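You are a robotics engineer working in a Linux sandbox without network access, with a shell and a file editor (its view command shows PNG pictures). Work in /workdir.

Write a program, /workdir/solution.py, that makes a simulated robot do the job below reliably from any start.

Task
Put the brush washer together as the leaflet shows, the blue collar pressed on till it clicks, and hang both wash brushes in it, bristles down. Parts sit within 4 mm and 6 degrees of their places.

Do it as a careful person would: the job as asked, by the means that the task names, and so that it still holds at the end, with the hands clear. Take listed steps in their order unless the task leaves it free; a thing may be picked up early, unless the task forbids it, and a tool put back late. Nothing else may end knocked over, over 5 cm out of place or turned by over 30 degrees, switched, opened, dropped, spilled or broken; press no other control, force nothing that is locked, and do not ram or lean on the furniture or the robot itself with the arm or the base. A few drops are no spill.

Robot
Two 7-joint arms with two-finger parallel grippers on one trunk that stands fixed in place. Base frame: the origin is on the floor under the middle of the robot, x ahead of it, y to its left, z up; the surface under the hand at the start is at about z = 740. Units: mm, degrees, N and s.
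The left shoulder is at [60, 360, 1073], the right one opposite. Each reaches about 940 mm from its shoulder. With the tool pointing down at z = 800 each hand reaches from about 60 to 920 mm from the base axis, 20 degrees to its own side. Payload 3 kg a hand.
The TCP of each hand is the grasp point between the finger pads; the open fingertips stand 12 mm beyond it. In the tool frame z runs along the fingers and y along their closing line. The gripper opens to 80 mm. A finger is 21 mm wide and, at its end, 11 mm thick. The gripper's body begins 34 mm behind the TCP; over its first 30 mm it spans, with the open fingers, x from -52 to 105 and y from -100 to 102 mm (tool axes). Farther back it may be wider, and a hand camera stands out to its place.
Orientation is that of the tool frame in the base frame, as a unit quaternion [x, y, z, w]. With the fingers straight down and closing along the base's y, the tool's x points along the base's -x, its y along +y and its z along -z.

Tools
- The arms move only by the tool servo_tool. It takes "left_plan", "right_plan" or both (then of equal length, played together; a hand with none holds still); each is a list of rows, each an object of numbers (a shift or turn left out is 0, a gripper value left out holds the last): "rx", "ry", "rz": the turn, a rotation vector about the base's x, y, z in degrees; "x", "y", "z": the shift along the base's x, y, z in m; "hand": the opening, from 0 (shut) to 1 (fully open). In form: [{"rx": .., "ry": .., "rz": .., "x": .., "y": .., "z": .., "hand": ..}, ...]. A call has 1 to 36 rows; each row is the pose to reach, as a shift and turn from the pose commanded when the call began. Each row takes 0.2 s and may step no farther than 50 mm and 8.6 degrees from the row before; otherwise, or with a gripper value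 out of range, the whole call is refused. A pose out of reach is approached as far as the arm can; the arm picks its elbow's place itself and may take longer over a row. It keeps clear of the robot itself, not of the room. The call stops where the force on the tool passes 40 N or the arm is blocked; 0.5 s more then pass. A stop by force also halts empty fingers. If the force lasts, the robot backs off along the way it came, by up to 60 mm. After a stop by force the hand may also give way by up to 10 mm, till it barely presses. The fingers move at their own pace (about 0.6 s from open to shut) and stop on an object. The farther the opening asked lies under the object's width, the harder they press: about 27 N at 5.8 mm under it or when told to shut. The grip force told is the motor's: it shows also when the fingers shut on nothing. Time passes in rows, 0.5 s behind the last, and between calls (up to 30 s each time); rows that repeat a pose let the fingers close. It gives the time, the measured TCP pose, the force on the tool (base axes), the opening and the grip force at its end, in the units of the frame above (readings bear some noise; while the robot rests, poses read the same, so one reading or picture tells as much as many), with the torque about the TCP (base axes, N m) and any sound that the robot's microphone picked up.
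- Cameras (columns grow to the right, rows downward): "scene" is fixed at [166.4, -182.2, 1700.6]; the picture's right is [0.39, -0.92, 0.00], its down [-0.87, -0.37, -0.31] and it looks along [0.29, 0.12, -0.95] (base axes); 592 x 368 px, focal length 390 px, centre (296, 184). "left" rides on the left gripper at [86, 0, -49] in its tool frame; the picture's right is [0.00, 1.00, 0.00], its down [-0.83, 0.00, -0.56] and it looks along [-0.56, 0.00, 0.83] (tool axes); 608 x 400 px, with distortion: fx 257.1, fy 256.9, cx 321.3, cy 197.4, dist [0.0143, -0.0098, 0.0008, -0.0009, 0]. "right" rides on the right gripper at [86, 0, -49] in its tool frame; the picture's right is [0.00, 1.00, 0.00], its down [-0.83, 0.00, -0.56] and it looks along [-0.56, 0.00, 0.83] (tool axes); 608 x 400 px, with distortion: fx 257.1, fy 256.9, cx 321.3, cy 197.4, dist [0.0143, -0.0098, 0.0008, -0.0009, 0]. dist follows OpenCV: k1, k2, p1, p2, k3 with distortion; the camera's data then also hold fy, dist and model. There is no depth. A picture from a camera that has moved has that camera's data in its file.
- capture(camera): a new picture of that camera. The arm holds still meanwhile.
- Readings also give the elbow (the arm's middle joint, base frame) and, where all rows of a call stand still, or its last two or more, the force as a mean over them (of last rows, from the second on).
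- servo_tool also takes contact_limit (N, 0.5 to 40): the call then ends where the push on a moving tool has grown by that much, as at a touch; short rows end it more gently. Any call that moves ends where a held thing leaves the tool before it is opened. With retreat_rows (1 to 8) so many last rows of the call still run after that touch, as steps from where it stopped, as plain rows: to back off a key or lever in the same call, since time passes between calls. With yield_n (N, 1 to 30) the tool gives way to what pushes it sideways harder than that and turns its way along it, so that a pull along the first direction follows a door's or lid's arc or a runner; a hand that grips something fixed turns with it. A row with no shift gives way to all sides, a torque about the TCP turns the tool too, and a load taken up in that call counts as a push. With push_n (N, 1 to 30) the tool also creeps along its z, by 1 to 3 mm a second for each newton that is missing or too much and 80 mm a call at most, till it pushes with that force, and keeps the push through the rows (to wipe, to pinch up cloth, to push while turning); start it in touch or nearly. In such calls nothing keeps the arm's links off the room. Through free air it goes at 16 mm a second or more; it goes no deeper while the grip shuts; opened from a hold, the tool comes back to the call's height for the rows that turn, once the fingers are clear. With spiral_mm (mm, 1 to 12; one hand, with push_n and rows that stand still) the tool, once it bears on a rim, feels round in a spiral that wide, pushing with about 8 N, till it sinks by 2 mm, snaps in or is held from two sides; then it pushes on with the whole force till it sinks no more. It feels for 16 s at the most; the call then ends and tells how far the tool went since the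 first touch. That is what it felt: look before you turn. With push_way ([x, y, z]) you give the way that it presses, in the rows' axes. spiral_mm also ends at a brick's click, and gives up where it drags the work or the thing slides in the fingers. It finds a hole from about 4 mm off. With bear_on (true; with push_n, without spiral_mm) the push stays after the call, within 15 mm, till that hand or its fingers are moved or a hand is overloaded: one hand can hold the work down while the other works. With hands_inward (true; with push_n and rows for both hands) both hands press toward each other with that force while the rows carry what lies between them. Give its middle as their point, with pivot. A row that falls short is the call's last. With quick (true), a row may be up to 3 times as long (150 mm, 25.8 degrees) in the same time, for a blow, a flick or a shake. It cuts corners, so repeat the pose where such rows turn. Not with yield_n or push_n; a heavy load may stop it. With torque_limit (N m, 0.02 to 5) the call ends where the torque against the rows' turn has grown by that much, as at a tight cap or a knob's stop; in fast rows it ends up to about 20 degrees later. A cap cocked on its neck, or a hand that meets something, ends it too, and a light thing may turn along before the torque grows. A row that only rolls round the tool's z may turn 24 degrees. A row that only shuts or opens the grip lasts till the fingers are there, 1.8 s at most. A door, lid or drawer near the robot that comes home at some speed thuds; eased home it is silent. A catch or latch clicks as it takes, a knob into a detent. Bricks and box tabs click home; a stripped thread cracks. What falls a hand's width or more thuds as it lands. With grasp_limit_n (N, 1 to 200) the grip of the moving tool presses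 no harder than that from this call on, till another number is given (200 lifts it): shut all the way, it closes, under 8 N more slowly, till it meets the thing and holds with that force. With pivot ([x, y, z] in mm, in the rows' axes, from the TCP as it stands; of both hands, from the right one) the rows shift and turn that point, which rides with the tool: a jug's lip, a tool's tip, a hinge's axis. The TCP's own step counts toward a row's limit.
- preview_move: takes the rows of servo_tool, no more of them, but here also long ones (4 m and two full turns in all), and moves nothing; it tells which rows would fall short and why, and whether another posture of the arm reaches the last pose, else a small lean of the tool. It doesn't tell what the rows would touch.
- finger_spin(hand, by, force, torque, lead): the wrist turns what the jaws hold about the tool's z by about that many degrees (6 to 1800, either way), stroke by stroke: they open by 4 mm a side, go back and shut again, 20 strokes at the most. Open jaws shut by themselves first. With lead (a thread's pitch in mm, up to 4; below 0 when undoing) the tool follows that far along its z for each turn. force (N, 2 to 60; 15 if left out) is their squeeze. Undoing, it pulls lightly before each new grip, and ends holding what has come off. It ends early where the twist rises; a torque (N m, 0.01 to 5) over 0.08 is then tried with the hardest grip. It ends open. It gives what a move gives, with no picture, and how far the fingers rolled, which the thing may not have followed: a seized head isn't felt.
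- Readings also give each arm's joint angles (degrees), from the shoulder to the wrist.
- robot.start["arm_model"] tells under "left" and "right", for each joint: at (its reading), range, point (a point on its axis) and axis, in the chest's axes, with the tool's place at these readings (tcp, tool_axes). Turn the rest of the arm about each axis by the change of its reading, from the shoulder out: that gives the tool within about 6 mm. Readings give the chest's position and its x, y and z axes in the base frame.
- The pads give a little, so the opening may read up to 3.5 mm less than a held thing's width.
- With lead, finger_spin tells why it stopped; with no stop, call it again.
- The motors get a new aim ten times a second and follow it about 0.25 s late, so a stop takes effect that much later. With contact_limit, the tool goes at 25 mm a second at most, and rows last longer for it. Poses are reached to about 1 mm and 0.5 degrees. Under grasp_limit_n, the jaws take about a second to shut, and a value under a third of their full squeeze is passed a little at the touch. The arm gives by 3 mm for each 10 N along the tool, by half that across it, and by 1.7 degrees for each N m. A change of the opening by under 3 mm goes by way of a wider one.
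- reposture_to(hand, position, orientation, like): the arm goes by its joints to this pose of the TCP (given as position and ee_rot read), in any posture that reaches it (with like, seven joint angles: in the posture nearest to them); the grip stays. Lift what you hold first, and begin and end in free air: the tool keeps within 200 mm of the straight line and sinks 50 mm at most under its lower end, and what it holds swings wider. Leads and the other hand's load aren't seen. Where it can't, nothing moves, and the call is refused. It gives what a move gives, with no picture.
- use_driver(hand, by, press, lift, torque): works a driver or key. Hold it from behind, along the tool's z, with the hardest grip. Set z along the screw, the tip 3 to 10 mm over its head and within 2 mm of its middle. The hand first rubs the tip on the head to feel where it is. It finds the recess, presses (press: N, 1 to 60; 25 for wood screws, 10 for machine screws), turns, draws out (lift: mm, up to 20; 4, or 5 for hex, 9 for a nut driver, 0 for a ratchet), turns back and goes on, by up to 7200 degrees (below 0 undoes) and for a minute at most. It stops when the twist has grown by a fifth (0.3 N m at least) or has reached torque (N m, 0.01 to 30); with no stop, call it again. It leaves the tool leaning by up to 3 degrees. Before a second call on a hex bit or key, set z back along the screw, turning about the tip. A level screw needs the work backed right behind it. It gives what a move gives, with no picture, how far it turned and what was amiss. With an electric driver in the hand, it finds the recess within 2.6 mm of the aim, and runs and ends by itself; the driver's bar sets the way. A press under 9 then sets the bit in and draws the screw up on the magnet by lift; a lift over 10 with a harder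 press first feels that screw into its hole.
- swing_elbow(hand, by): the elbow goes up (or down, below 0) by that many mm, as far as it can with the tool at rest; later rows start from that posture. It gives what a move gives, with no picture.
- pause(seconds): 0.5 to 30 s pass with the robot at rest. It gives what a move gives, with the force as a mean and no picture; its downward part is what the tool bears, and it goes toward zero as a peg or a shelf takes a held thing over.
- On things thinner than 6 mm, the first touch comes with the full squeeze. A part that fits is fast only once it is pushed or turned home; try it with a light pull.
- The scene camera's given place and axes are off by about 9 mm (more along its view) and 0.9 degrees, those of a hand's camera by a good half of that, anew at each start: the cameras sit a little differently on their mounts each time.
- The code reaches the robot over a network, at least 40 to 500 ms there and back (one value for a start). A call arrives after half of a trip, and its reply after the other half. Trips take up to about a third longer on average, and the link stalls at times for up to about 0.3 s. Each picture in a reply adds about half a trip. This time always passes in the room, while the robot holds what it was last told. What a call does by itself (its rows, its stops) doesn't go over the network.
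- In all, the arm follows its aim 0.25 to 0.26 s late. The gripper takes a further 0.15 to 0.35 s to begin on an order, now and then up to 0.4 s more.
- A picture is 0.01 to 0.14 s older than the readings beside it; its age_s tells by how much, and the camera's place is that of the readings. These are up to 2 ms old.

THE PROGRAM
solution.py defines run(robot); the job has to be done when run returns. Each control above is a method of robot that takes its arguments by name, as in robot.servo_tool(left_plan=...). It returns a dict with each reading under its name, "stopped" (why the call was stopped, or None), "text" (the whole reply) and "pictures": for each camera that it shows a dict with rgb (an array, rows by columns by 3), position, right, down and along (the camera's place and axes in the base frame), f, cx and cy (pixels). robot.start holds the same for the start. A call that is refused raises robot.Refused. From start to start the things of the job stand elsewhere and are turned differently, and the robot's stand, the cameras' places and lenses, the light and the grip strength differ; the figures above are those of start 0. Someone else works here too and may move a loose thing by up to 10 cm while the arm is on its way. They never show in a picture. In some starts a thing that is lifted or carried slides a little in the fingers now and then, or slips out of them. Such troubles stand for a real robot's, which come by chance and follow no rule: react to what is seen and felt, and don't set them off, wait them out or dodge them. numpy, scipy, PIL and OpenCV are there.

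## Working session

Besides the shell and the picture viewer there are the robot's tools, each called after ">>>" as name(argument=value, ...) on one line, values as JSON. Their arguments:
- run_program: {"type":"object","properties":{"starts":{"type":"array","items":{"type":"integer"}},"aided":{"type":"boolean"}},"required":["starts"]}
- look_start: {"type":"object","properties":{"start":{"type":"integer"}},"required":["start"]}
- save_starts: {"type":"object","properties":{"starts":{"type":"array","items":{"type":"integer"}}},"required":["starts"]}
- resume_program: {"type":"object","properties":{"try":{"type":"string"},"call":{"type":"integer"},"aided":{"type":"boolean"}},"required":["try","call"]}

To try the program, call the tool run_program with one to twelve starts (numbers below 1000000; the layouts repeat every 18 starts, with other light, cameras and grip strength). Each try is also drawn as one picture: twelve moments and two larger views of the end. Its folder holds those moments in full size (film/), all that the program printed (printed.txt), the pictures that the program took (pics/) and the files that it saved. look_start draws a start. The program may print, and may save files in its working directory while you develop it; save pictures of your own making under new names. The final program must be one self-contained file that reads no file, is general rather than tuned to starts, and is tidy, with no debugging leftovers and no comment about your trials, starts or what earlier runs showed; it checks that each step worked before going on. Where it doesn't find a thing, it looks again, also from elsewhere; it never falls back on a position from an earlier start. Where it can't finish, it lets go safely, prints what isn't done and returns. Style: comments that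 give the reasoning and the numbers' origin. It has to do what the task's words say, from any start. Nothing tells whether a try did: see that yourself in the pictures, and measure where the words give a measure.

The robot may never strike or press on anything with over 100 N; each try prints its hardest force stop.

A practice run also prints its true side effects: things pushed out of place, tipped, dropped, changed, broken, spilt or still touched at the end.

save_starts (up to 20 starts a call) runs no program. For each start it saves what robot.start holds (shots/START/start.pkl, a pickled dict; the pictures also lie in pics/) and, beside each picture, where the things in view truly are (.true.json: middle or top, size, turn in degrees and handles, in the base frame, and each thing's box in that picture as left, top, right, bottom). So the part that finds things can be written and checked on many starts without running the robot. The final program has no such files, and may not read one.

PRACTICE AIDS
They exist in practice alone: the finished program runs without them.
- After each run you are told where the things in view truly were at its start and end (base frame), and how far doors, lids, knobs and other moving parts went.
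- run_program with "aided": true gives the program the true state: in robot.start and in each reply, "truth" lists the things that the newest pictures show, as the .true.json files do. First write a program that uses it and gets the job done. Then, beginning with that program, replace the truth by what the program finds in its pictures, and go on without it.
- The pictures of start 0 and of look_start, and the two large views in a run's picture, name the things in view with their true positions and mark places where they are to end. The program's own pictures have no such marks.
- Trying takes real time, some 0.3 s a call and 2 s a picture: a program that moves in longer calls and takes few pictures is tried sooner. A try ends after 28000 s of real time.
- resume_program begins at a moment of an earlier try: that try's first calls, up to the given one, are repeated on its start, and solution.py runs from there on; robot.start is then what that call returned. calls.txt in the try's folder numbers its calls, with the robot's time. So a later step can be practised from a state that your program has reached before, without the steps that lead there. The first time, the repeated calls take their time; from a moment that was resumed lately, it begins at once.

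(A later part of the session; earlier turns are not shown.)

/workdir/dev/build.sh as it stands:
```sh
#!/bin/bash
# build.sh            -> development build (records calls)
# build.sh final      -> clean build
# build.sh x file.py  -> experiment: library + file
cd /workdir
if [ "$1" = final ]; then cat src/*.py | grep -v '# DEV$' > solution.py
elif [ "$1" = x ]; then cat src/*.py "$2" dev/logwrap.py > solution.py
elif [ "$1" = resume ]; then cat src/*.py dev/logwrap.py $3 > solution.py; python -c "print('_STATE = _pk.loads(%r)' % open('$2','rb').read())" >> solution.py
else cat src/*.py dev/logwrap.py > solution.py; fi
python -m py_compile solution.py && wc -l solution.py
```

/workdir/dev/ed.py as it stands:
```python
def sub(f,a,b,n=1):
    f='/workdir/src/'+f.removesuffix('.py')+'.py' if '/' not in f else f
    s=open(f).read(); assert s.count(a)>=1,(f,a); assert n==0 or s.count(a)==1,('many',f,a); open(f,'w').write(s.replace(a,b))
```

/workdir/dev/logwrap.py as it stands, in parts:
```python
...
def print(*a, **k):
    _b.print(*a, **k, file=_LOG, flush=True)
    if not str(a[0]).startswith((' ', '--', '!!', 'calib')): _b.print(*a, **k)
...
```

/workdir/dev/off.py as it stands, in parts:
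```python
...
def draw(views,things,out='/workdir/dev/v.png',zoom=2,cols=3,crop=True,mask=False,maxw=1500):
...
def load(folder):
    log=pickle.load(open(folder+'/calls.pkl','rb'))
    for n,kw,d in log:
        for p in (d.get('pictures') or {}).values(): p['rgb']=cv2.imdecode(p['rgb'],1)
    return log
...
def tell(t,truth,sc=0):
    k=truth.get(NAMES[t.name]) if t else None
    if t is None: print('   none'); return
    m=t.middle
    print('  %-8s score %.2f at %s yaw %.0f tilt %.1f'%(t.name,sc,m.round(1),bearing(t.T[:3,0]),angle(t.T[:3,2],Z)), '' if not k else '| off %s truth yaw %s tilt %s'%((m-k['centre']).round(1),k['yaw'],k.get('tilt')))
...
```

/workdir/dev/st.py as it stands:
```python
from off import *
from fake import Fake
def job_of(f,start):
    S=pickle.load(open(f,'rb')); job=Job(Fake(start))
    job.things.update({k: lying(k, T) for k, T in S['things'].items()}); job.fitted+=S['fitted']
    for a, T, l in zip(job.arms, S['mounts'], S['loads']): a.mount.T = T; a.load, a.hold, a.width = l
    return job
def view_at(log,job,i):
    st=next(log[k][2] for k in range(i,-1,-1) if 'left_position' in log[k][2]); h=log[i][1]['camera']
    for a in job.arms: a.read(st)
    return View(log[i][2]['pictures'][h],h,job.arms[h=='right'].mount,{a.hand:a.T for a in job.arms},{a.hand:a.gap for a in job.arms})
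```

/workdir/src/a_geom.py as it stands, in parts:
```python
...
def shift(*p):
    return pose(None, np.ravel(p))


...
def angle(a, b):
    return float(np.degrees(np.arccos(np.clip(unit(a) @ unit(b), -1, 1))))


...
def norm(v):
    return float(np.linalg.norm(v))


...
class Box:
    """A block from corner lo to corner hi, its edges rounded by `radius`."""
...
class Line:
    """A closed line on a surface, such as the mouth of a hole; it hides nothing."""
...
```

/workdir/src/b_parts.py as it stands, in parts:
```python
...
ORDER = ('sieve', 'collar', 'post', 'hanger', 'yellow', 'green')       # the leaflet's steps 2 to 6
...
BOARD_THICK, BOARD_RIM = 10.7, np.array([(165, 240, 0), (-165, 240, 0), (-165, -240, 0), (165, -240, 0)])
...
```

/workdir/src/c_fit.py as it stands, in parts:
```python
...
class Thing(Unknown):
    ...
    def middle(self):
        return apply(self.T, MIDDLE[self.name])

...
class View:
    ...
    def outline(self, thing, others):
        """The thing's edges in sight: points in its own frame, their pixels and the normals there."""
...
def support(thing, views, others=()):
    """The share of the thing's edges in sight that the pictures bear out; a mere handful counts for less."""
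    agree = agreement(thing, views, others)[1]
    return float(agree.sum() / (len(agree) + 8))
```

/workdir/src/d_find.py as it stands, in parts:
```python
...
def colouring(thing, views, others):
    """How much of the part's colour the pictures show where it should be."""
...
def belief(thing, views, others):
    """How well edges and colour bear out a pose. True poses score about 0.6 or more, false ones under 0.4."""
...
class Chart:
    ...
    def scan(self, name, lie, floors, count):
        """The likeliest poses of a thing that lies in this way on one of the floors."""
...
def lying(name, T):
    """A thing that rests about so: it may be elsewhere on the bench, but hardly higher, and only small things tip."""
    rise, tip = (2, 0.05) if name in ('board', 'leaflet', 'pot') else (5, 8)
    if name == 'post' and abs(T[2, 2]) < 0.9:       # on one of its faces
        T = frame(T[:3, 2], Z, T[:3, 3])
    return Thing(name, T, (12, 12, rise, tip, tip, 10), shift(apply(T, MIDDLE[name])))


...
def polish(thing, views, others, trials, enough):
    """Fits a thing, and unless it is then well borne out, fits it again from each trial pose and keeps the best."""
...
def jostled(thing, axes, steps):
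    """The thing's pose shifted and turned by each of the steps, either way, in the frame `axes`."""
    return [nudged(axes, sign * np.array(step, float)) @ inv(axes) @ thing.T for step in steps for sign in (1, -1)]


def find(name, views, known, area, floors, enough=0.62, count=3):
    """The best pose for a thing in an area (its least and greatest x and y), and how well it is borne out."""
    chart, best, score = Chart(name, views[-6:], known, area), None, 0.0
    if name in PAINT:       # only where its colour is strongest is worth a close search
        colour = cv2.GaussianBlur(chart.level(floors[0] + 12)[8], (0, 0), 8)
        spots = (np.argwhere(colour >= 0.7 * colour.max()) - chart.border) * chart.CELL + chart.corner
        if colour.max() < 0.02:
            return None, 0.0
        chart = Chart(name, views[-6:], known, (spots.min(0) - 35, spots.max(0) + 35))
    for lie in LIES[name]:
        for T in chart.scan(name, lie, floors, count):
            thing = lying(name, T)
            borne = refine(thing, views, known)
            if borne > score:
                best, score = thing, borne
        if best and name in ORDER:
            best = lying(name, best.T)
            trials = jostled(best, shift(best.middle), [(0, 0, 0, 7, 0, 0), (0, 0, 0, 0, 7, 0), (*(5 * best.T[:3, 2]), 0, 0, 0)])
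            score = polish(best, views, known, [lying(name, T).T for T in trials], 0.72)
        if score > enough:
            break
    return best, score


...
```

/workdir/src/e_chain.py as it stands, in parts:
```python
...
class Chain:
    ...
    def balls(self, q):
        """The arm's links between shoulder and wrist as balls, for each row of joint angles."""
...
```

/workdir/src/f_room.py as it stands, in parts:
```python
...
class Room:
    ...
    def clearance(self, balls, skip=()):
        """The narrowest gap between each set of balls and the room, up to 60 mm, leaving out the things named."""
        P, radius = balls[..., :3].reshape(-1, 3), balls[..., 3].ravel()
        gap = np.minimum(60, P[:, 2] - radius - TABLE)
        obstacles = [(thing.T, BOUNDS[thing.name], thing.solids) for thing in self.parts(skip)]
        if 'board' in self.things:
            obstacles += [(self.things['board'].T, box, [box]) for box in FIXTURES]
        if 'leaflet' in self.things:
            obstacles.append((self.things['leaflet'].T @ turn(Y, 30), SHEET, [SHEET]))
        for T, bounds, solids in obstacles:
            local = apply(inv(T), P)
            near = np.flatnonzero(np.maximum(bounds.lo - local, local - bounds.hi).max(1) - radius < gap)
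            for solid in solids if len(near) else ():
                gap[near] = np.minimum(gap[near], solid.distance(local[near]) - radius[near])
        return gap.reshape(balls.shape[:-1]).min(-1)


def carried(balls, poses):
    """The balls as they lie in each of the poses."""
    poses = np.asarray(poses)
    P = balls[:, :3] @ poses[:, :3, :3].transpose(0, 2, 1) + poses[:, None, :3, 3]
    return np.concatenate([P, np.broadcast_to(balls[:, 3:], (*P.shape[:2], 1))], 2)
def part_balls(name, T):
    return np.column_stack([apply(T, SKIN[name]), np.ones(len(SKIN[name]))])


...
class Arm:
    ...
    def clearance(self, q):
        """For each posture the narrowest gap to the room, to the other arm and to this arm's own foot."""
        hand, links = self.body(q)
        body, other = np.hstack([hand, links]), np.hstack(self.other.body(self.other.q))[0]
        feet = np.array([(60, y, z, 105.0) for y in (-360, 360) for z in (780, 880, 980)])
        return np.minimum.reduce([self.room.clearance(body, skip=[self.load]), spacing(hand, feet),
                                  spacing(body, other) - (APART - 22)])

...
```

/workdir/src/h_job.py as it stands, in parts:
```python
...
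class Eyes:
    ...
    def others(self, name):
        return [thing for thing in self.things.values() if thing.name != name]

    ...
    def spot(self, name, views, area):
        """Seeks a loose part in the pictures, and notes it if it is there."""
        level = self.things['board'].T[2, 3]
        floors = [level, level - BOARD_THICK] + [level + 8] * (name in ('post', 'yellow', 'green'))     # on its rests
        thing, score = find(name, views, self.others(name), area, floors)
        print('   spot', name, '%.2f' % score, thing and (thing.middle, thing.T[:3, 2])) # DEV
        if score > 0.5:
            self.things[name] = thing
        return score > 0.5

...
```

```bash
cd /workdir/dev; cat ed.py; cat > e9.py <<'E'
from ed import sub
sub('d_find','''def find(name, views, known, area, floors, enough=0.62, count=3):
    """The best pose for a thing in an area (its least and greatest x and y), and how well it is borne out."""
''','''def find(name, views, known, area, floors, count=3, possible=lambda thing: True):
    """The best possible pose for a thing in an area (its least and greatest x and y), and how well it is borne out."""
''')
sub('d_find','''        for T in chart.scan(name, lie, floors, count):
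            thing = lying(name, T)
            borne = refine(thing, views, known)
            if borne > score:
                best, score = thing, borne
        if best and name in ORDER:
            best = lying(name, best.T)
            trials = jostled(best, shift(best.middle), [(0, 0, 0, 7, 0, 0), (0, 0, 0, 0, 7, 0), (*(5 * best.T[:3, 2]), 0, 0, 0)])
            score = polish(best, views, known, [lying(name, T).T for T in trials], 0.72)
        if score > enough:
            break
''','''        things = [lying(name, T) for T in chart.scan(name, lie, floors, count)]
        for borne, thing in sorted(((refine(thing, views, known), thing) for thing in things), key=lambda r: -r[0])[:3]:
            if name in ORDER and score < 0.72:
                thing = lying(name, thing.T)
                steps = [(*(5 * thing.T[:3, 2]), 0, 0, 0), (0, 0, 0, 7, 0, 0), (0, 0, 0, 0, 7, 0)]
                trials = [lying(name, T).T for T in jostled(thing, shift(thing.middle), steps)]
                borne = polish(thing, views, known, trials, 0.72)
            if borne > score and possible(thing):
                best, score = thing, borne
        if score > 0.62:
            break
''')
sub('h_job','''        thing, score = find(name, views, self.others(name), area, floors)
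''','''        # Many rims resemble the post, so more places are tried for it, and it must rest on something there.
        closer = {'count': 8, 'possible': self.room.bears} if name == 'post' else {}
        thing, score = find(name, views, self.others(name), area, floors, **closer)
''')
sub('f_room','''        return gap.reshape(balls.shape[:-1]).min(-1)

''','''        return gap.reshape(balls.shape[:-1]).min(-1)

    def bears(self, thing):
        """Whether a part touches something without reaching into it, as far as pictures can tell."""
        return abs(self.clearance(part_balls(thing.name, thing.T)[None], skip=[thing.name])[0] + 1) < 3.5

''')
E
python e9.py; cat > t17.py <<'E'
# regression of searches: survey and seek
from st import *
import off,os
off.print=lambda *a,**k:None
names=sys.argv[1].split(',')
def caps(log,a,b): return [i for i in range(a,b) if log[i][0]=='capture']
for run in sys.argv[2:]:
    n=int(run.split('start')[1])%18; log=load(run)
    fs=sorted(glob.glob(run+'/state_*.pkl'),key=lambda f:int(f.split('_')[-1][:-4]))
    f=next(f for f in fs if 'pot' in pickle.load(open(f,'rb'))['things']); job=job_of(f,n); k=int(f.split('_')[-1][:-4])
    c=caps(log,0,k+1); V=[view_at(log,job,i) for i in c[-8:-5]+c[-4:-1]+c[-10:-8]+[c[-5],c[-1]]]
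    b=job.things['board'].middle[:2]; out=run[-11:]
    for name in names:
        old=job.things.pop(name); t=time.time(); ok=job.spot(name,V,(b-(230,480),b+(300,480)))
        out+=' | %s %s'%(name[:3],'%.2f d%.1f a%.0f %.0fs'%(belief(job.things[name],V,job.others(name)),norm(job.things[name].middle-old.middle),angle(old.T[:3,2],job.things[name].T[:3,2]),time.time()-t) if ok else 'NONE'); job.things[name]=old
    print(out,flush=True)
E
cat > t18.py <<'E'
# replay seeks: run state name
from st import *
import off
for run,st,name in [('019_start30',148,'post'),('019_start30',181,'post'),('017_start35',130,'post'),('018_start27',71,'post'),('018_start50',95,'post'),('018_start50',113,'post'),('018_start53',74,'post'),('018_start53',85,'post')]:
    n=int(run.split('start')[1])%18; log=load('../runs/'+run); job=job_of(f'../runs/{run}/state_{st}.pkl',n); k=st-113*(run[:3]=='019')
    last=job.things.pop(name); c=[i for i in range(k+1,min(k+30,len(log))) if log[i][0]=='capture']; V=[view_at(log,job,i) for i in c]
    # groups of three that end with the steep view
    dips=[np.degrees(np.arcsin(-v.T[2,2])) for v in V]; print(run,st,np.round(dips))
    for j in range(2,len(V)):
        if dips[j]>66 and 40<dips[j-1]<68 and 40<dips[j-2]<68:
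            T=V[j].T; spot=T[:3,3]+T[:3,2]*(760-T[2,3])/T[2,2]; t=time.time(); job.spot(name,V[j-2:j+1],(spot[:2]-260,spot[:2]+260)); job.things.pop(name,None); print('      %.0fs'%(time.time()-t))
E
(OMP_NUM_THREADS=1 python t17.py collar,hanger,yellow,green,sieve,post ../runs/01[678]* > a.log 2>&1 &); OMP_NUM_THREADS=1 python t18.py 2>&1 | cut -c1-150; cat a.log
```

```text
def sub(f,a,b,n=1):
    f='/workdir/src/'+f.removesuffix('.py')+'.py' if '/' not in f else f
    s=open(f).read(); assert s.count(a)>=1,(f,a); assert n==0 or s.count(a)==1,('many',f,a); open(f,'w').write(s.replace(a,b))
019_start30 148 [32. 32. 60. 67. 55. 80. 67. 55. 80. 43. 54. 55. 80.]
   spot post 0.28 (array([287.57, 280.9 , 757.59]), array([-0.96, -0.19,  0.22]))
      9s
   spot post 0.69 (array([430.06, 117.61, 759.66]), array([0.74, 0.67, 0.08]))
      3s
   spot post 0.81 (array([431.74, 119.13, 759.17]), array([0.73, 0.68, 0.07]))
      3s
019_start30 181 [32. 32. 44. 60. 55. 55. 80. 87. 87. -0. 22. -1. 22.]
   spot post 0.80 (array([431.28, 118.34, 758.75]), array([0.74, 0.67, 0.08]))
      2s
017_start35 130 [32. 32. 44. 60. 55. 55. 80. 88. 89. 54. 55.]
   spot post 0.85 (array([444.07, -25.68, 755.13]), array([-0.79,  0.61,  0.  ]))
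      2s
018_start27 71 [55. 55. 80. 89. 89. -1. 23. -1. 23. -0. 23.]
   spot post 0.63 (array([661.57,  67.53, 762.74]), array([0.01, 1.  , 0.02]))
      3s
018_start50 95 [54. 54. 79. 54. 54. 79. 57. 56. 54. 54. 67. 39. 40.]
   spot post 0.71 (array([777.34, 172.78, 754.91]), array([-0.99,  0.12, -0.  ]))
      5s
   spot post 0.71 (array([777.71, 172.36, 755.32]), array([-0.99,  0.12, -0.01]))
      5s
   spot post 0.71 (array([776.88, 172.45, 755.65]), array([-0.99,  0.13, -0.01]))
      4s
018_start50 113 [54. 54. 67. 39. 40. 50. 22. 51. 22. 50. 22. 50. 22.]
   spot post 0.71 (array([776.88, 172.45, 755.65]), array([-0.99,  0.13, -0.01]))
      3s
018_start53 74 [55. 55. 68. 27. 28. 55. 55. 68. 85. 86. -1. 22.  4.]
   spot post 0.73 (array([686.95,  63.5 , 761.12]), array([0.46, 0.88, 0.08]))
      2s
   spot post 0.65 (array([686.95,  63.72, 761.25]), array([0.47, 0.88, 0.07]))
      3s
018_start53 85 [55. 55. 68. 85. 86. -1. 22.  4. 22.  4. 22.  4. 22.]
   spot post 0.65 (array([686.95,  63.72, 761.25]), array([0.47, 0.88, 0.07]))
      4s
```

```bash
cd /workdir/dev; sleep 300; cat a.log; pgrep -f t17.py
```

```text
016_start20 | col 0.72 d0.8 a0 3s | han 0.81 d0.2 a0 5s | yel 0.72 d0.5 a0 15s | gre 0.70 d0.3 a0 14s | sie 0.77 d0.4 a0 2s | pos 0.60 d0.3 a0 25s
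016_start22 | col 0.81 d0.4 a0 3s | han 0.79 d0.4 a0 3s | yel 0.72 d0.4 a0 5s | gre 0.69 d0.1 a0 10s | sie 0.83 d0.3 a0 3s | pos 0.66 d0.4 a0 11s
016_start25 | col 0.79 d0.2 a0 3s | han 0.59 d0.6 a8 59s | yel 0.71 d0.3 a0 10s | gre 0.75 d0.2 a0 3s | sie 0.63 d0.1 a0 8s | pos 0.61 d0.2 a0 18s
017_start19 | col 0.76 d0.2 a0 2s | han 0.86 d0.2 a0 2s | yel 0.72 d0.2 a0 8s | gre 0.71 d0.4 a0 8s | sie 0.68 d0.0 a0 7s | pos 0.67 d0.3 a0 7s
017_start23 | col 0.75 d0.5 a0 2s | han 0.82 d0.2 a0 2s | yel 0.69 d0.2 a0 10s | gre 0.70 d0.2 a0 8s | sie 0.76 d0.4 a0 2s | pos 0.65 d0.4 a0 8s
017_start31 | col 0.75 d0.7 a0 2s | han 0.82 d0.5 a0 2s | yel 0.73 d0.5 a0 3s | gre 0.77 d0.4 a0 2s | sie 0.79 d0.2 a0 2s | pos 0.69 d0.2 a0 11s
017_start32 | col 0.79 d0.2 a0 3s | han 0.83 d0.1 a0 3s | yel 0.73 d0.4 a0 4s | gre 0.72 d0.1 a0 14s | sie 0.73 d0.1 a0 4s | pos 0.66 d0.4 a0 14s
5702
```

```bash
cd /workdir/dev; pkill -f t17.py; python - <<'E'
from ed import sub
sub('d_find',"if name in ORDER and score < 0.72:","if name in ORDER and score < 0.6:")
sub('d_find',"        if score > 0.62:\n","        if score >= 0.6:\n")
E
(OMP_NUM_THREADS=1 python t17.py collar,hanger,yellow,green,sieve,post ../runs/016_start25 ../runs/017_start3[45] ../runs/018_start2* > a.log 2>&1 &); OMP_NUM_THREADS=1 python t17.py collar,hanger,yellow,green,sieve,post ../runs/018_start[345]* ; sleep 30; cat a.log; grep -E "spot hanger|there hanger" ../runs/016_start25/printed.txt
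```

```text
018_start30 | col 0.80 d0.6 a0 4s | han 0.84 d0.5 a0 4s | yel 0.73 d0.2 a0 5s | gre 0.73 d0.2 a0 5s | sie 0.71 d0.5 a0 21s | pos 0.68 d0.1 a0 8s
018_start33 | col 0.79 d0.4 a0 3s | han 0.86 d0.4 a0 3s | yel 0.73 d0.3 a0 4s | gre 0.76 d0.3 a0 4s | sie 0.72 d0.4 a0 5s | pos 0.72 d0.3 a0 6s
018_start37 | col 0.75 d0.4 a0 2s | han 0.85 d0.2 a0 3s | yel 0.72 d0.2 a0 8s | gre 0.70 d0.3 a0 7s | sie 0.67 d0.1 a0 5s | pos 0.66 d0.1 a0 8s
018_start49 | col 0.74 d0.3 a0 3s | han 0.80 d0.4 a0 3s | yel 0.74 d0.2 a0 5s | gre 0.75 d0.2 a0 4s | sie 0.78 d0.1 a0 3s | pos 0.65 d1.0 a1 8s
018_start50 | col 0.76 d0.1 a0 3s | han 0.82 d0.4 a0 3s | yel 0.73 d0.1 a0 5s | gre 0.70 d0.5 a0 8s | sie 0.67 d0.1 a0 5s | pos 0.64 d0.5 a0 28s
018_start53 | col 0.78 d0.4 a0 3s | han 0.86 d0.2 a0 3s | yel 0.74 d0.3 a0 5s | gre 0.76 d0.2 a0 4s | sie 0.68 d0.2 a0 22s | pos 0.73 d0.3 a0 7s
016_start25 | col 0.79 d0.2 a0 3s | han 0.59 d0.6 a8 92s | yel 0.71 d0.3 a0 8s | gre 0.75 d0.2 a0 5s | sie 0.63 d0.1 a0 5s | pos 0.61 d0.2 a0 9s
017_start34 | col 0.75 d0.6 a0 3s | han 0.75 d0.2 a0 59s | yel 0.71 d0.1 a0 8s | gre 0.73 d0.1 a0 4s | sie 0.75 d0.4 a0 3s | pos 0.65 d0.1 a0 9s
   spot hanger 0.56 (array([722.07, -60.57, 745.45]), array([-0.11, -0.  ,  0.99]))
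   there hanger 0.85 moved 3.7 [-0.81 -1.25  0.25 -5.1   0.45 -2.11]
   there hanger 0.82 moved 1.6 [ 0.28  0.45  1.02 -1.14 -0.66  0.22]
```

```bash
cd /workdir/dev; cat > t19.py <<'E'
from st import *
run,name=sys.argv[1:3]; n=int(run.split('start')[1])%18; log=load(run)
fs=sorted(glob.glob(run+'/state_*.pkl'),key=lambda f:int(f.split('_')[-1][:-4]))
f=next(f for f in fs if 'pot' in pickle.load(open(f,'rb'))['things']); job=job_of(f,n); k=int(f.split('_')[-1][:-4])
c=[i for i in range(k+1) if log[i][0]=='capture']; V=[view_at(log,job,i) for i in c]
t=job.things[name]; print(t.T, [(round(support(t,[v],job.others(name)),2),len(v.outline(t,job.others(name))[0])) for v in V], colouring(t,V,job.others(name)))
draw([v for v in V if len(v.outline(t,[])[0])>20],[t],zoom=4,cols=3)
E
OMP_NUM_THREADS=1 python t19.py ../runs/016_start25 hanger
```

```text
[[  -0.01    0.99   -0.11  722.24]
 [  -1.     -0.01   -0.   -100.57]
 [  -0.      0.11    0.99  739.41]
 [   0.      0.      0.      1.  ]] [(0.58, 208), (0.62, 203), (0.64, 203), (0.51, 98), (0.31, 59), (0.52, 194), (0.0, 0), (0.49, 158), (0.0, 0), (0.5, 191)] 0.8285507559776306
```

View /workdir/dev/v.png

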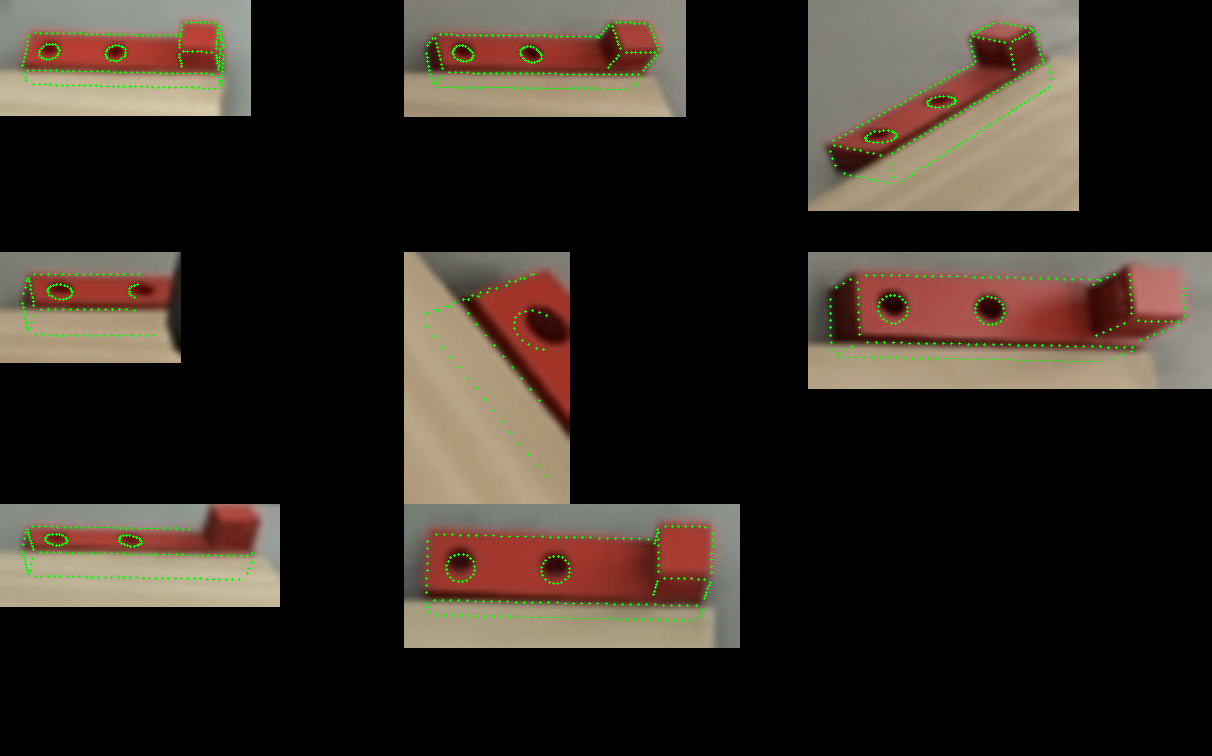

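```bash
cd /workdir/dev; python - <<'E'
from ed import sub
sub('b_parts',"""    # Origin in the middle of its top, x across it and away from the robot.
    'board': [Line(BOARD_RIM, step=10)],""","""    # Origin in the middle of its top, x across it and away from the robot. The block hides what lies behind it.
    'board': [Line(BOARD_RIM, step=10), Box((-165, -240, -BOARD_THICK), (165, 240, -2), step=1000, creases=False, foot=False)],""")
sub('e_chain',"It is taken 5 mm larger,","It is taken 3 to 6 mm larger,")
E
(OMP_NUM_THREADS=1 python t17.py hanger,post ../runs/016_start25 ../runs/018_start2* > a.log 2>&1 &); OMP_NUM_THREADS=1 python t17.py hanger,sieve ../runs/017_start34 ../runs/018_start3[03] ../runs/018_start53; cat a.log; python t19.py ../runs/017_start34 hanger
```

```text
017_start34 | han 0.75 d0.2 a0 80s | sie 0.75 d0.4 a0 4s
018_start30 | han 0.84 d0.5 a0 6s | sie 0.71 d0.5 a0 32s
018_start33 | han 0.86 d0.4 a0 5s | sie 0.72 d0.4 a0 6s
018_start53 | han 0.86 d0.2 a0 4s | sie 0.68 d0.2 a0 19s
016_start25 | han 0.69 d0.3 a0 9s | pos 0.61 d0.2 a0 12s
018_start24 | han 0.80 d0.2 a0 4s | pos 0.56 d0.4 a1 34s
018_start27 | han 0.84 d0.1 a0 6s | pos 0.69 d0.1 a0 14s
018_start28 | han 0.82 d0.1 a0 5s | pos 0.57 d1.5 a1 36s
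018_start29 | han 0.84 d0.3 a0 5s | pos 0.68 d0.2 a0 11s
018_start24 | col 0.77 d0.5 a0 3s | han 0.78 d0.2 a0 3s | yel 0.70 d0.2 a0 8s | gre 0.73 d0.4 a0 5s | sie 0.79 d0.1 a0 3s | pos 0.56 d0.4 a1 26s
018_start27 | col 0.77 d0.2 a0 5s | han 0.84 d0.1 a0 5s | yel 0.72 d0.2 a0 8s | gre 0.75 d0.2 a0 8s | sie 0.82 d0.2 a0 5s | pos 0.69 d0.1 a0 14s
018_start28 | col 0.76 d0.3 a0 6s | han 0.82 d0.1 a0 5s | yel 0.73 d0.1 a0 9s | gre 0.71 d0.1 a0 11s | sie 0.79 d0.3 a0 4s | pos 0.56 d1.6 a1 38s
018_start29 | col 0.77 d0.6 a0 3s | han 0.84 d0.3 a0 5s | yel 0.72 d0.4 a0 10s | gre 0.77 d0.2 a0 3s | sie 0.81 d0.2 a0 3s | pos 0.68 d0.2 a0 8s
[[   0.16    0.92    0.37  771.29]
 [  -0.98    0.18   -0.03 -183.1 ]
 [  -0.1    -0.35    0.93  744.13]
 [   0.      0.      0.      1.  ]] [(0.63, 203), (0.61, 202), (0.74, 164), (0.67, 163), (0.8, 203), (0.78, 204), (0.86, 103), (0.67, 163), (0.69, 173), (0.8, 191)] 0.9933775067329407
```

View /workdir/dev/v.png

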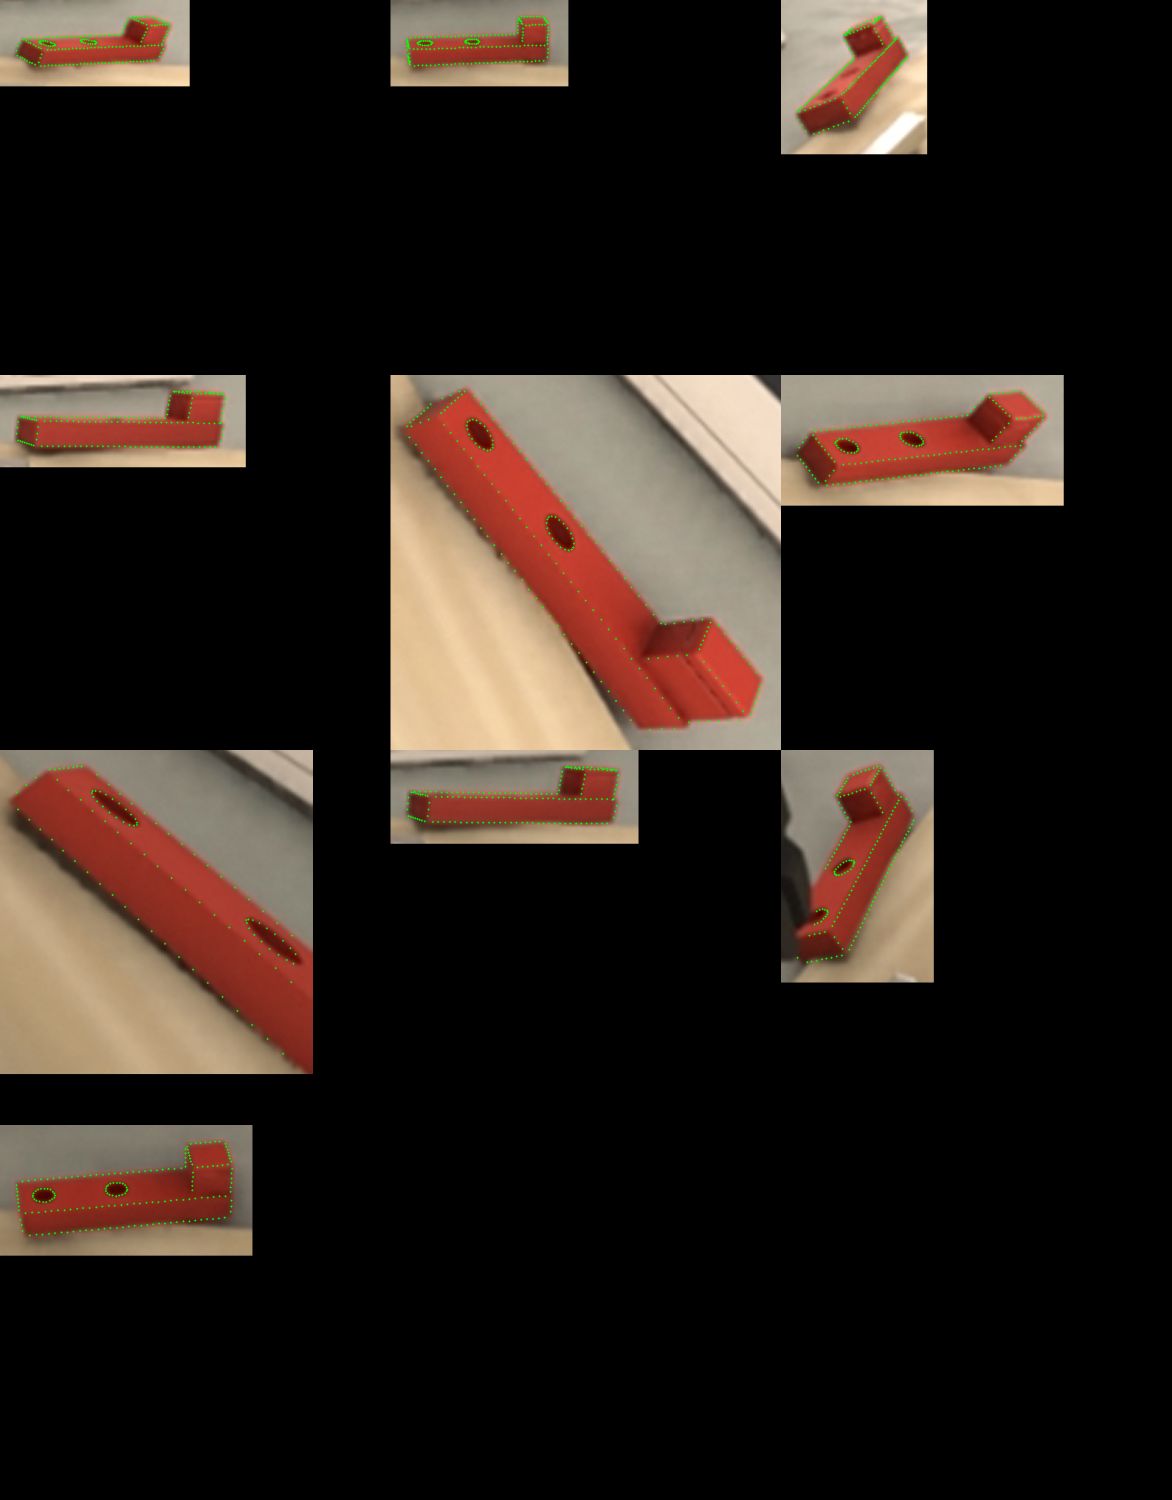

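```bash
cd /workdir; dev/build.sh
```

```text
1910 solution.py
```

>>> run_program(starts=[48,36,38,39,40,41,43,44,52,42,45,46])

```text
start 48: the program ran to its end; ended at 586 s after 227 calls; force stops 0; side effects: none; picture: runs/020_start48/film.png
truly, at the start (base frame, mm): washer pot middle [542.0, 151.0, 789.0], turned 132.0 degrees; scrub sieve middle [474.0, 381.0, 789.0], turned -2.0 degrees; square post middle [657.0, 144.0, 764.0], turned -98.0 degrees; brush hanger middle [658.0, -35.0, 764.0], turned 55.0 degrees; green wash brush middle [497.0, -57.0, 765.0], turned -90.0 degrees; yellow wash brush middle [497.0, 8.0, 765.0], turned -90.0 degrees; splash collar middle [633.0, 366.0, 763.0], turned -23.0 degrees; brush washer board middle [547.0, 139.0, 753.0], turned -90.0 degrees
truly, at the end (base frame, mm): washer pot middle [542.0, 151.0, 789.0], turned 132.0 degrees; scrub sieve middle [550.0, 143.0, 805.0], turned -54.0 degrees; square post middle [509.0, 187.0, 831.0], turned -138.0 degrees; brush hanger middle [536.0, 157.0, 886.0], turned 132.0 degrees; green wash brush middle [561.0, 129.0, 878.0], turned -168.0 degrees; yellow wash brush middle [538.0, 155.0, 879.0], turned -35.0 degrees; splash collar middle [550.0, 143.0, 832.0], turned -66.0 degrees
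hanger: the hanger has slipped out of the fingers
hanger: no grip on the hanger leads to its place
The brush washer is put together, with both brushes in it.
calls 228 pictures 91 real 1205 cpu 199

start 36: the program ran to its end; ended at 587 s after 244 calls; force stops 0; side effects: none; picture: runs/020_start36/film.png
truly, at the start (base frame, mm): washer pot middle [480.0, -82.0, 789.0], turned 158.0 degrees; scrub sieve middle [403.0, 193.0, 783.0], turned -23.0 degrees; square post middle [595.0, -62.0, 764.0], turned 101.0 degrees; brush hanger middle [627.0, -254.0, 764.0], turned -46.0 degrees; green wash brush middle [435.0, -262.0, 765.0], turned -90.0 degrees; yellow wash brush middle [435.0, -197.0, 765.0], turned -90.0 degrees; splash collar middle [566.0, 155.0, 763.0], turned -107.0 degrees; brush washer board middle [485.0, -66.0, 753.0], turned -90.0 degrees; brush washer leaflet middle [832.0, -85.0, 873.0], turned -85.0 degrees
truly, at the end (base frame, mm): washer pot middle [479.0, -82.0, 789.0], turned 158.0 degrees; scrub sieve middle [489.0, -87.0, 805.0], turned -14.0 degrees; square post middle [434.0, -64.0, 831.0], turned -112.0 degrees; brush hanger middle [472.0, -79.0, 886.0], turned 158.0 degrees; green wash brush middle [506.0, -93.0, 878.0], turned -67.0 degrees; yellow wash brush middle [474.0, -81.0, 879.0], turned -28.0 degrees; splash collar middle [490.0, -87.0, 832.0], turned -145.0 degrees
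collar: the collar has slipped out of the fingers
collar: the collar has slipped out of the fingers
The brush washer is put together, with both brushes in it.
calls 245 pictures 98 real 1172 cpu 160

start 38: the program ran to its end; ended at 592 s after 191 calls; force stops 0; side effects: none; picture: runs/020_start38/film.png
truly, at the start (base frame, mm): washer pot middle [435.0, -13.0, 789.0], turned -30.0 degrees; scrub sieve middle [479.0, 200.0, 793.0], turned 123.0 degrees; square post middle [660.0, 5.0, 764.0], turned -13.0 degrees; brush hanger middle [504.0, -287.0, 759.0], turned -73.0 degrees; green wash brush middle [504.0, -199.0, 765.0], turned -89.0 degrees; yellow wash brush middle [503.0, -134.0, 765.0], turned -89.0 degrees; splash collar middle [642.0, 255.0, 761.0], turned 132.0 degrees; brush washer board middle [550.0, -2.0, 753.0], turned -89.0 degrees; brush washer leaflet middle [870.0, 84.0, 873.0], turned -99.0 degrees
truly, at the end (base frame, mm): washer pot middle [435.0, -13.0, 789.0], turned -30.0 degrees; scrub sieve middle [425.0, -8.0, 805.0], turned 90.0 degrees; square post middle [478.0, -37.0, 831.0], turned 150.0 degrees; brush hanger middle [442.0, -17.0, 886.0], turned -30.0 degrees; green wash brush middle [410.0, 2.0, 878.0], turned 86.0 degrees; yellow wash brush middle [439.0, -15.0, 879.0], turned -45.0 degrees; splash collar middle [425.0, -7.0, 832.0], turned 72.0 degrees
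The brush washer is put together, with both brushes in it.
calls 192 pictures 75 real 1069 cpu 147

start 39: the program ran to its end; ended at 446 s after 209 calls; force stops 0; side effects: none; picture: runs/020_start39/film.png
truly, at the start (base frame, mm): washer pot middle [657.0, 104.0, 789.0], turned 98.0 degrees; scrub sieve middle [493.0, 206.0, 789.0], turned -163.0 degrees; square post middle [764.0, 121.0, 764.0], turned 101.0 degrees; brush hanger middle [605.0, -189.0, 753.0], turned -28.0 degrees; green wash brush middle [601.0, -78.0, 765.0], turned -91.0 degrees; yellow wash brush middle [603.0, -13.0, 765.0], turned -91.0 degrees; splash collar middle [788.0, 361.0, 760.0], turned -77.0 degrees; brush washer board middle [654.0, 117.0, 753.0], turned -91.0 degrees
truly, at the end (base frame, mm): washer pot middle [657.0, 103.0, 789.0], turned 98.0 degrees; scrub sieve middle [659.0, 91.0, 805.0], turned -125.0 degrees; square post middle [650.0, 152.0, 831.0], turned -82.0 degrees; brush hanger middle [656.0, 111.0, 886.0], turned 98.0 degrees; green wash brush middle [661.0, 75.0, 878.0], turned 152.0 degrees; yellow wash brush middle [657.0, 109.0, 879.0], turned 173.0 degrees; splash collar middle [658.0, 92.0, 832.0], turned -108.0 degrees
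The brush washer is put together, with both brushes in it.
calls 210 pictures 89 real 971 cpu 118

start 40: the program ran to its end; ended at 632 s after 237 calls; force stops 0; side effects: none; picture: runs/020_start40/film.png
truly, at the start (base frame, mm): washer pot middle [474.0, 87.0, 789.0], turned -17.0 degrees; scrub sieve middle [440.0, 278.0, 789.0], turned -33.0 degrees; square post middle [706.0, 83.0, 764.0], turned -6.0 degrees; brush hanger middle [723.0, -56.0, 764.0], turned 138.0 degrees; green wash brush middle [538.0, -110.0, 765.0], turned -93.0 degrees; yellow wash brush middle [541.0, -45.0, 765.0], turned -93.0 degrees; splash collar middle [701.0, 303.0, 763.0], turned -156.0 degrees; brush washer board middle [596.0, 83.0, 753.0], turned -93.0 degrees; brush washer leaflet middle [916.0, -17.0, 873.0], turned -97.0 degrees
truly, at the end (base frame, mm): washer pot middle [475.0, 87.0, 789.0], turned -17.0 degrees; scrub sieve middle [463.0, 90.0, 805.0], turned -20.0 degrees; brush hanger middle [482.0, 84.0, 886.0], turned -17.0 degrees; green wash brush middle [446.0, 95.0, 878.0], turned 70.0 degrees; yellow wash brush middle [479.0, 86.0, 879.0], turned -31.0 degrees; splash collar middle [464.0, 90.0, 832.0], turned 171.0 degrees
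post: the post is not where it was
The brush washer is put together, with both brushes in it.
calls 238 pictures 96 real 1228 cpu 187

start 41: the program ran to its end; ended at 454 s after 179 calls; force stops 0; side effects: none; picture: runs/020_start41/film.png
truly, at the start (base frame, mm): washer pot middle [521.0, 91.0, 789.0], turned -66.0 degrees; scrub sieve middle [419.0, 306.0, 785.0], turned -149.0 degrees; square post middle [702.0, 83.0, 764.0], turned -10.0 degrees; brush hanger middle [793.0, 26.0, 753.0], turned -86.0 degrees; green wash brush middle [541.0, -117.0, 765.0], turned -90.0 degrees; yellow wash brush middle [542.0, -52.0, 765.0], turned -90.0 degrees; splash collar middle [703.0, 332.0, 761.0], turned 65.0 degrees; brush washer board middle [592.0, 78.0, 753.0], turned -90.0 degrees
truly, at the end (base frame, mm): washer pot middle [521.0, 91.0, 789.0], turned -66.0 degrees; scrub sieve middle [517.0, 100.0, 805.0], turned -129.0 degrees; square post middle [541.0, 46.0, 831.0], turned 114.0 degrees; brush hanger middle [525.0, 83.0, 886.0], turned -66.0 degrees; green wash brush middle [509.0, 117.0, 878.0], turned -22.0 degrees; yellow wash brush middle [523.0, 86.0, 879.0], turned -22.0 degrees; splash collar middle [517.0, 101.0, 832.0], turned 3.0 degrees
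The brush washer is put together, with both brushes in it.
calls 180 pictures 75 real 946 cpu 121

start 43: the program ran to its end; ended at 383 s after 86 calls; force stops 0; side effects: none; picture: runs/020_start43/film.png
truly, at the start (base frame, mm): washer pot middle [419.0, 100.0, 789.0], turned -166.0 degrees; scrub sieve middle [463.0, 384.0, 785.0], turned 133.0 degrees; square post middle [656.0, 134.0, 764.0], turned 7.0 degrees; brush hanger middle [722.0, -59.0, 753.0], turned -92.0 degrees; green wash brush middle [494.0, -65.0, 765.0], turned -91.0 degrees; yellow wash brush middle [495.0, 0.0, 765.0], turned -91.0 degrees; splash collar middle [590.0, 346.0, 763.0], turned -113.0 degrees; brush washer board middle [546.0, 130.0, 753.0], turned -91.0 degrees
truly, at the end (base frame, mm): washer pot middle [419.0, 100.0, 789.0], turned -166.0 degrees; scrub sieve middle [459.0, 300.0, 774.0], turned -98.0 degrees; square post middle [656.0, 134.0, 764.0], turned 5.0 degrees; brush hanger middle [722.0, -59.0, 753.0], turned -92.0 degrees; green wash brush middle [494.0, -65.0, 765.0], turned -91.0 degrees; yellow wash brush middle [495.0, 0.0, 765.0], turned -91.0 degrees; splash collar middle [590.0, 346.0, 763.0], turned -113.0 degrees
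sieve: the sieve has slipped out of the fingers
sieve: no grip on the sieve leads to its place
sieve: no grip on the sieve leads to its place
sieve: no grip on the sieve leads to its place
sieve: no grip on the sieve leads to its place
sieve: no grip on the sieve leads to its place
sieve: no grip on the sieve leads to its place
sieve: no grip on the sieve leads to its place
Not done: sieve, collar, post, hanger, yellow, green, last look.
calls 87 pictures 37 real 823 cpu 186

start 44: the program ran to its end; ended at 491 s after 191 calls; force stops 0; side effects: none; picture: runs/020_start44/film.png
truly, at the start (base frame, mm): washer pot middle [501.0, 44.0, 789.0], turned -75.0 degrees; scrub sieve middle [326.0, -33.0, 785.0], turned -16.0 degrees; square post middle [615.0, 30.0, 764.0], turned -65.0 degrees; brush hanger middle [678.0, 89.0, 762.0], turned 127.0 degrees; green wash brush middle [460.0, -175.0, 765.0], turned -89.0 degrees; yellow wash brush middle [459.0, -110.0, 765.0], turned -89.0 degrees; splash collar middle [425.0, 246.0, 763.0], turned -127.0 degrees; brush washer board middle [505.0, 22.0, 753.0], turned -89.0 degrees; brush washer leaflet middle [851.0, 80.0, 873.0], turned -91.0 degrees
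truly, at the end (base frame, mm): washer pot middle [501.0, 45.0, 789.0], turned -75.0 degrees; scrub sieve middle [497.0, 56.0, 805.0], turned -33.0 degrees; square post middle [513.0, -3.0, 831.0], turned 105.0 degrees; brush hanger middle [503.0, 37.0, 886.0], turned -75.0 degrees; green wash brush middle [493.0, 72.0, 878.0], turned -40.0 degrees; yellow wash brush middle [502.0, 40.0, 879.0], turned -56.0 degrees; splash collar middle [498.0, 56.0, 832.0], turned -153.0 degrees
post: the left arm has no clear way
The brush washer is put together, with both brushes in it.
calls 192 pictures 80 real 1026 cpu 141

start 52: the program ran to its end; ended at 446 s after 186 calls; force stops 0; side effects: none; picture: runs/020_start52/film.png
truly, at the start (base frame, mm): washer pot middle [605.0, 11.0, 789.0], turned 41.0 degrees; scrub sieve middle [547.0, 184.0, 793.0], turned -156.0 degrees; square post middle [715.0, -20.0, 764.0], turned -85.0 degrees; brush hanger middle [770.0, -144.0, 761.0], turned -81.0 degrees; green wash brush middle [539.0, -206.0, 765.0], turned -95.0 degrees; yellow wash brush middle [545.0, -142.0, 765.0], turned -95.0 degrees; splash collar middle [668.0, 245.0, 760.0], turned -95.0 degrees; brush washer board middle [605.0, -16.0, 753.0], turned -95.0 degrees
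truly, at the end (base frame, mm): washer pot middle [605.0, 11.0, 789.0], turned 41.0 degrees; scrub sieve middle [596.0, 5.0, 805.0], turned 179.0 degrees; square post middle [641.0, 43.0, 831.0], turned -49.0 degrees; brush hanger middle [610.0, 16.0, 886.0], turned 41.0 degrees; green wash brush middle [582.0, -8.0, 878.0], turned 152.0 degrees; yellow wash brush middle [608.0, 15.0, 879.0], turned -2.0 degrees; splash collar middle [596.0, 3.0, 832.0], turned -121.0 degrees
The brush washer is put together, with both brushes in it.
calls 187 pictures 80 real 1028 cpu 151

start 42: the program ran to its end; ended at 565 s after 226 calls; force stops 0; side effects: none; picture: runs/020_start42/film.png
truly, at the start (base frame, mm): washer pot middle [561.0, 23.0, 789.0], turned 12.0 degrees; scrub sieve middle [569.0, 201.0, 793.0], turned 66.0 degrees; square post middle [765.0, -5.0, 764.0], turned -19.0 degrees; brush hanger middle [578.0, -301.0, 753.0], turned 49.0 degrees; green wash brush middle [606.0, -205.0, 765.0], turned -90.0 degrees; yellow wash brush middle [606.0, -140.0, 765.0], turned -90.0 degrees; splash collar middle [783.0, 214.0, 762.0], turned 104.0 degrees; brush washer board middle [655.0, -10.0, 753.0], turned -90.0 degrees
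truly, at the end (base frame, mm): washer pot middle [561.0, 23.0, 789.0], turned 12.0 degrees; scrub sieve middle [549.0, 20.0, 805.0], turned 49.0 degrees; square post middle [609.0, 33.0, 831.0], turned -168.0 degrees; brush hanger middle [569.0, 24.0, 886.0], turned 12.0 degrees; green wash brush middle [532.0, 16.0, 878.0], turned 94.0 degrees; yellow wash brush middle [566.0, 23.0, 879.0], turned -2.0 degrees; splash collar middle [550.0, 20.0, 832.0], turned 28.0 degrees
collar: the right arm has no clear way
post: the post has slipped out of the fingers
The brush washer is put together, with both brushes in it.
calls 227 pictures 92 real 1157 cpu 156

start 45: the program ran to its end; ended at 566 s after 222 calls; force stops 0; side effects: none; picture: runs/020_start45/film.png
truly, at the start (base frame, mm): washer pot middle [463.0, 98.0, 789.0], turned -101.0 degrees; scrub sieve middle [417.0, 266.0, 793.0], turned 145.0 degrees; square post middle [662.0, 68.0, 764.0], turned -20.0 degrees; brush hanger middle [597.0, 83.0, 764.0], turned 43.0 degrees; green wash brush middle [500.0, -131.0, 765.0], turned -91.0 degrees; yellow wash brush middle [501.0, -66.0, 765.0], turned -91.0 degrees; splash collar middle [621.0, 309.0, 763.0], turned 50.0 degrees; brush washer board middle [552.0, 64.0, 753.0], turned -91.0 degrees; brush washer leaflet middle [871.0, 30.0, 873.0], turned -84.0 degrees
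truly, at the end (base frame, mm): washer pot middle [463.0, 97.0, 789.0], turned -101.0 degrees; scrub sieve middle [465.0, 109.0, 805.0], turned 133.0 degrees; square post middle [453.0, 49.0, 831.0], turned 79.0 degrees; brush hanger middle [461.0, 89.0, 886.0], turned -101.0 degrees; green wash brush middle [468.0, 127.0, 878.0], turned -44.0 degrees; yellow wash brush middle [462.0, 93.0, 879.0], turned -24.0 degrees; splash collar middle [465.0, 109.0, 832.0], turned 3.0 degrees
post: the hand touched something on its way to the post
post: the post is not where it was
post: the hand touched something on its way to the post
The brush washer is put together, with both brushes in it.
calls 223 pictures 94 real 1165 cpu 157

start 46: the program ran to its end; ended at 524 s after 203 calls; force stops 0; side effects: none; picture: runs/020_start46/film.png
truly, at the start (base frame, mm): washer pot middle [573.0, 64.0, 789.0], turned -7.0 degrees; scrub sieve middle [533.0, 221.0, 793.0], turned 135.0 degrees; square post middle [701.0, 33.0, 764.0], turned -48.0 degrees; brush hanger middle [735.0, -98.0, 764.0], turned -134.0 degrees; green wash brush middle [549.0, -173.0, 765.0], turned -88.0 degrees; yellow wash brush middle [546.0, -108.0, 765.0], turned -88.0 degrees; splash collar middle [693.0, 225.0, 763.0], turned 18.0 degrees; brush washer board middle [591.0, 24.0, 753.0], turned -88.0 degrees
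truly, at the end (base frame, mm): washer pot middle [573.0, 63.0, 789.0], turned -7.0 degrees; scrub sieve middle [562.0, 65.0, 805.0], turned 127.0 degrees; square post middle [621.0, 57.0, 831.0], turned 83.0 degrees; brush hanger middle [581.0, 62.0, 886.0], turned -7.0 degrees; green wash brush middle [544.0, 67.0, 878.0], turned 130.0 degrees; yellow wash brush middle [577.0, 63.0, 879.0], turned -53.0 degrees; splash collar middle [561.0, 65.0, 832.0], turned 11.0 degrees
The brush washer is put together, with both brushes in it.
calls 204 pictures 84 real 1080 cpu 129
```

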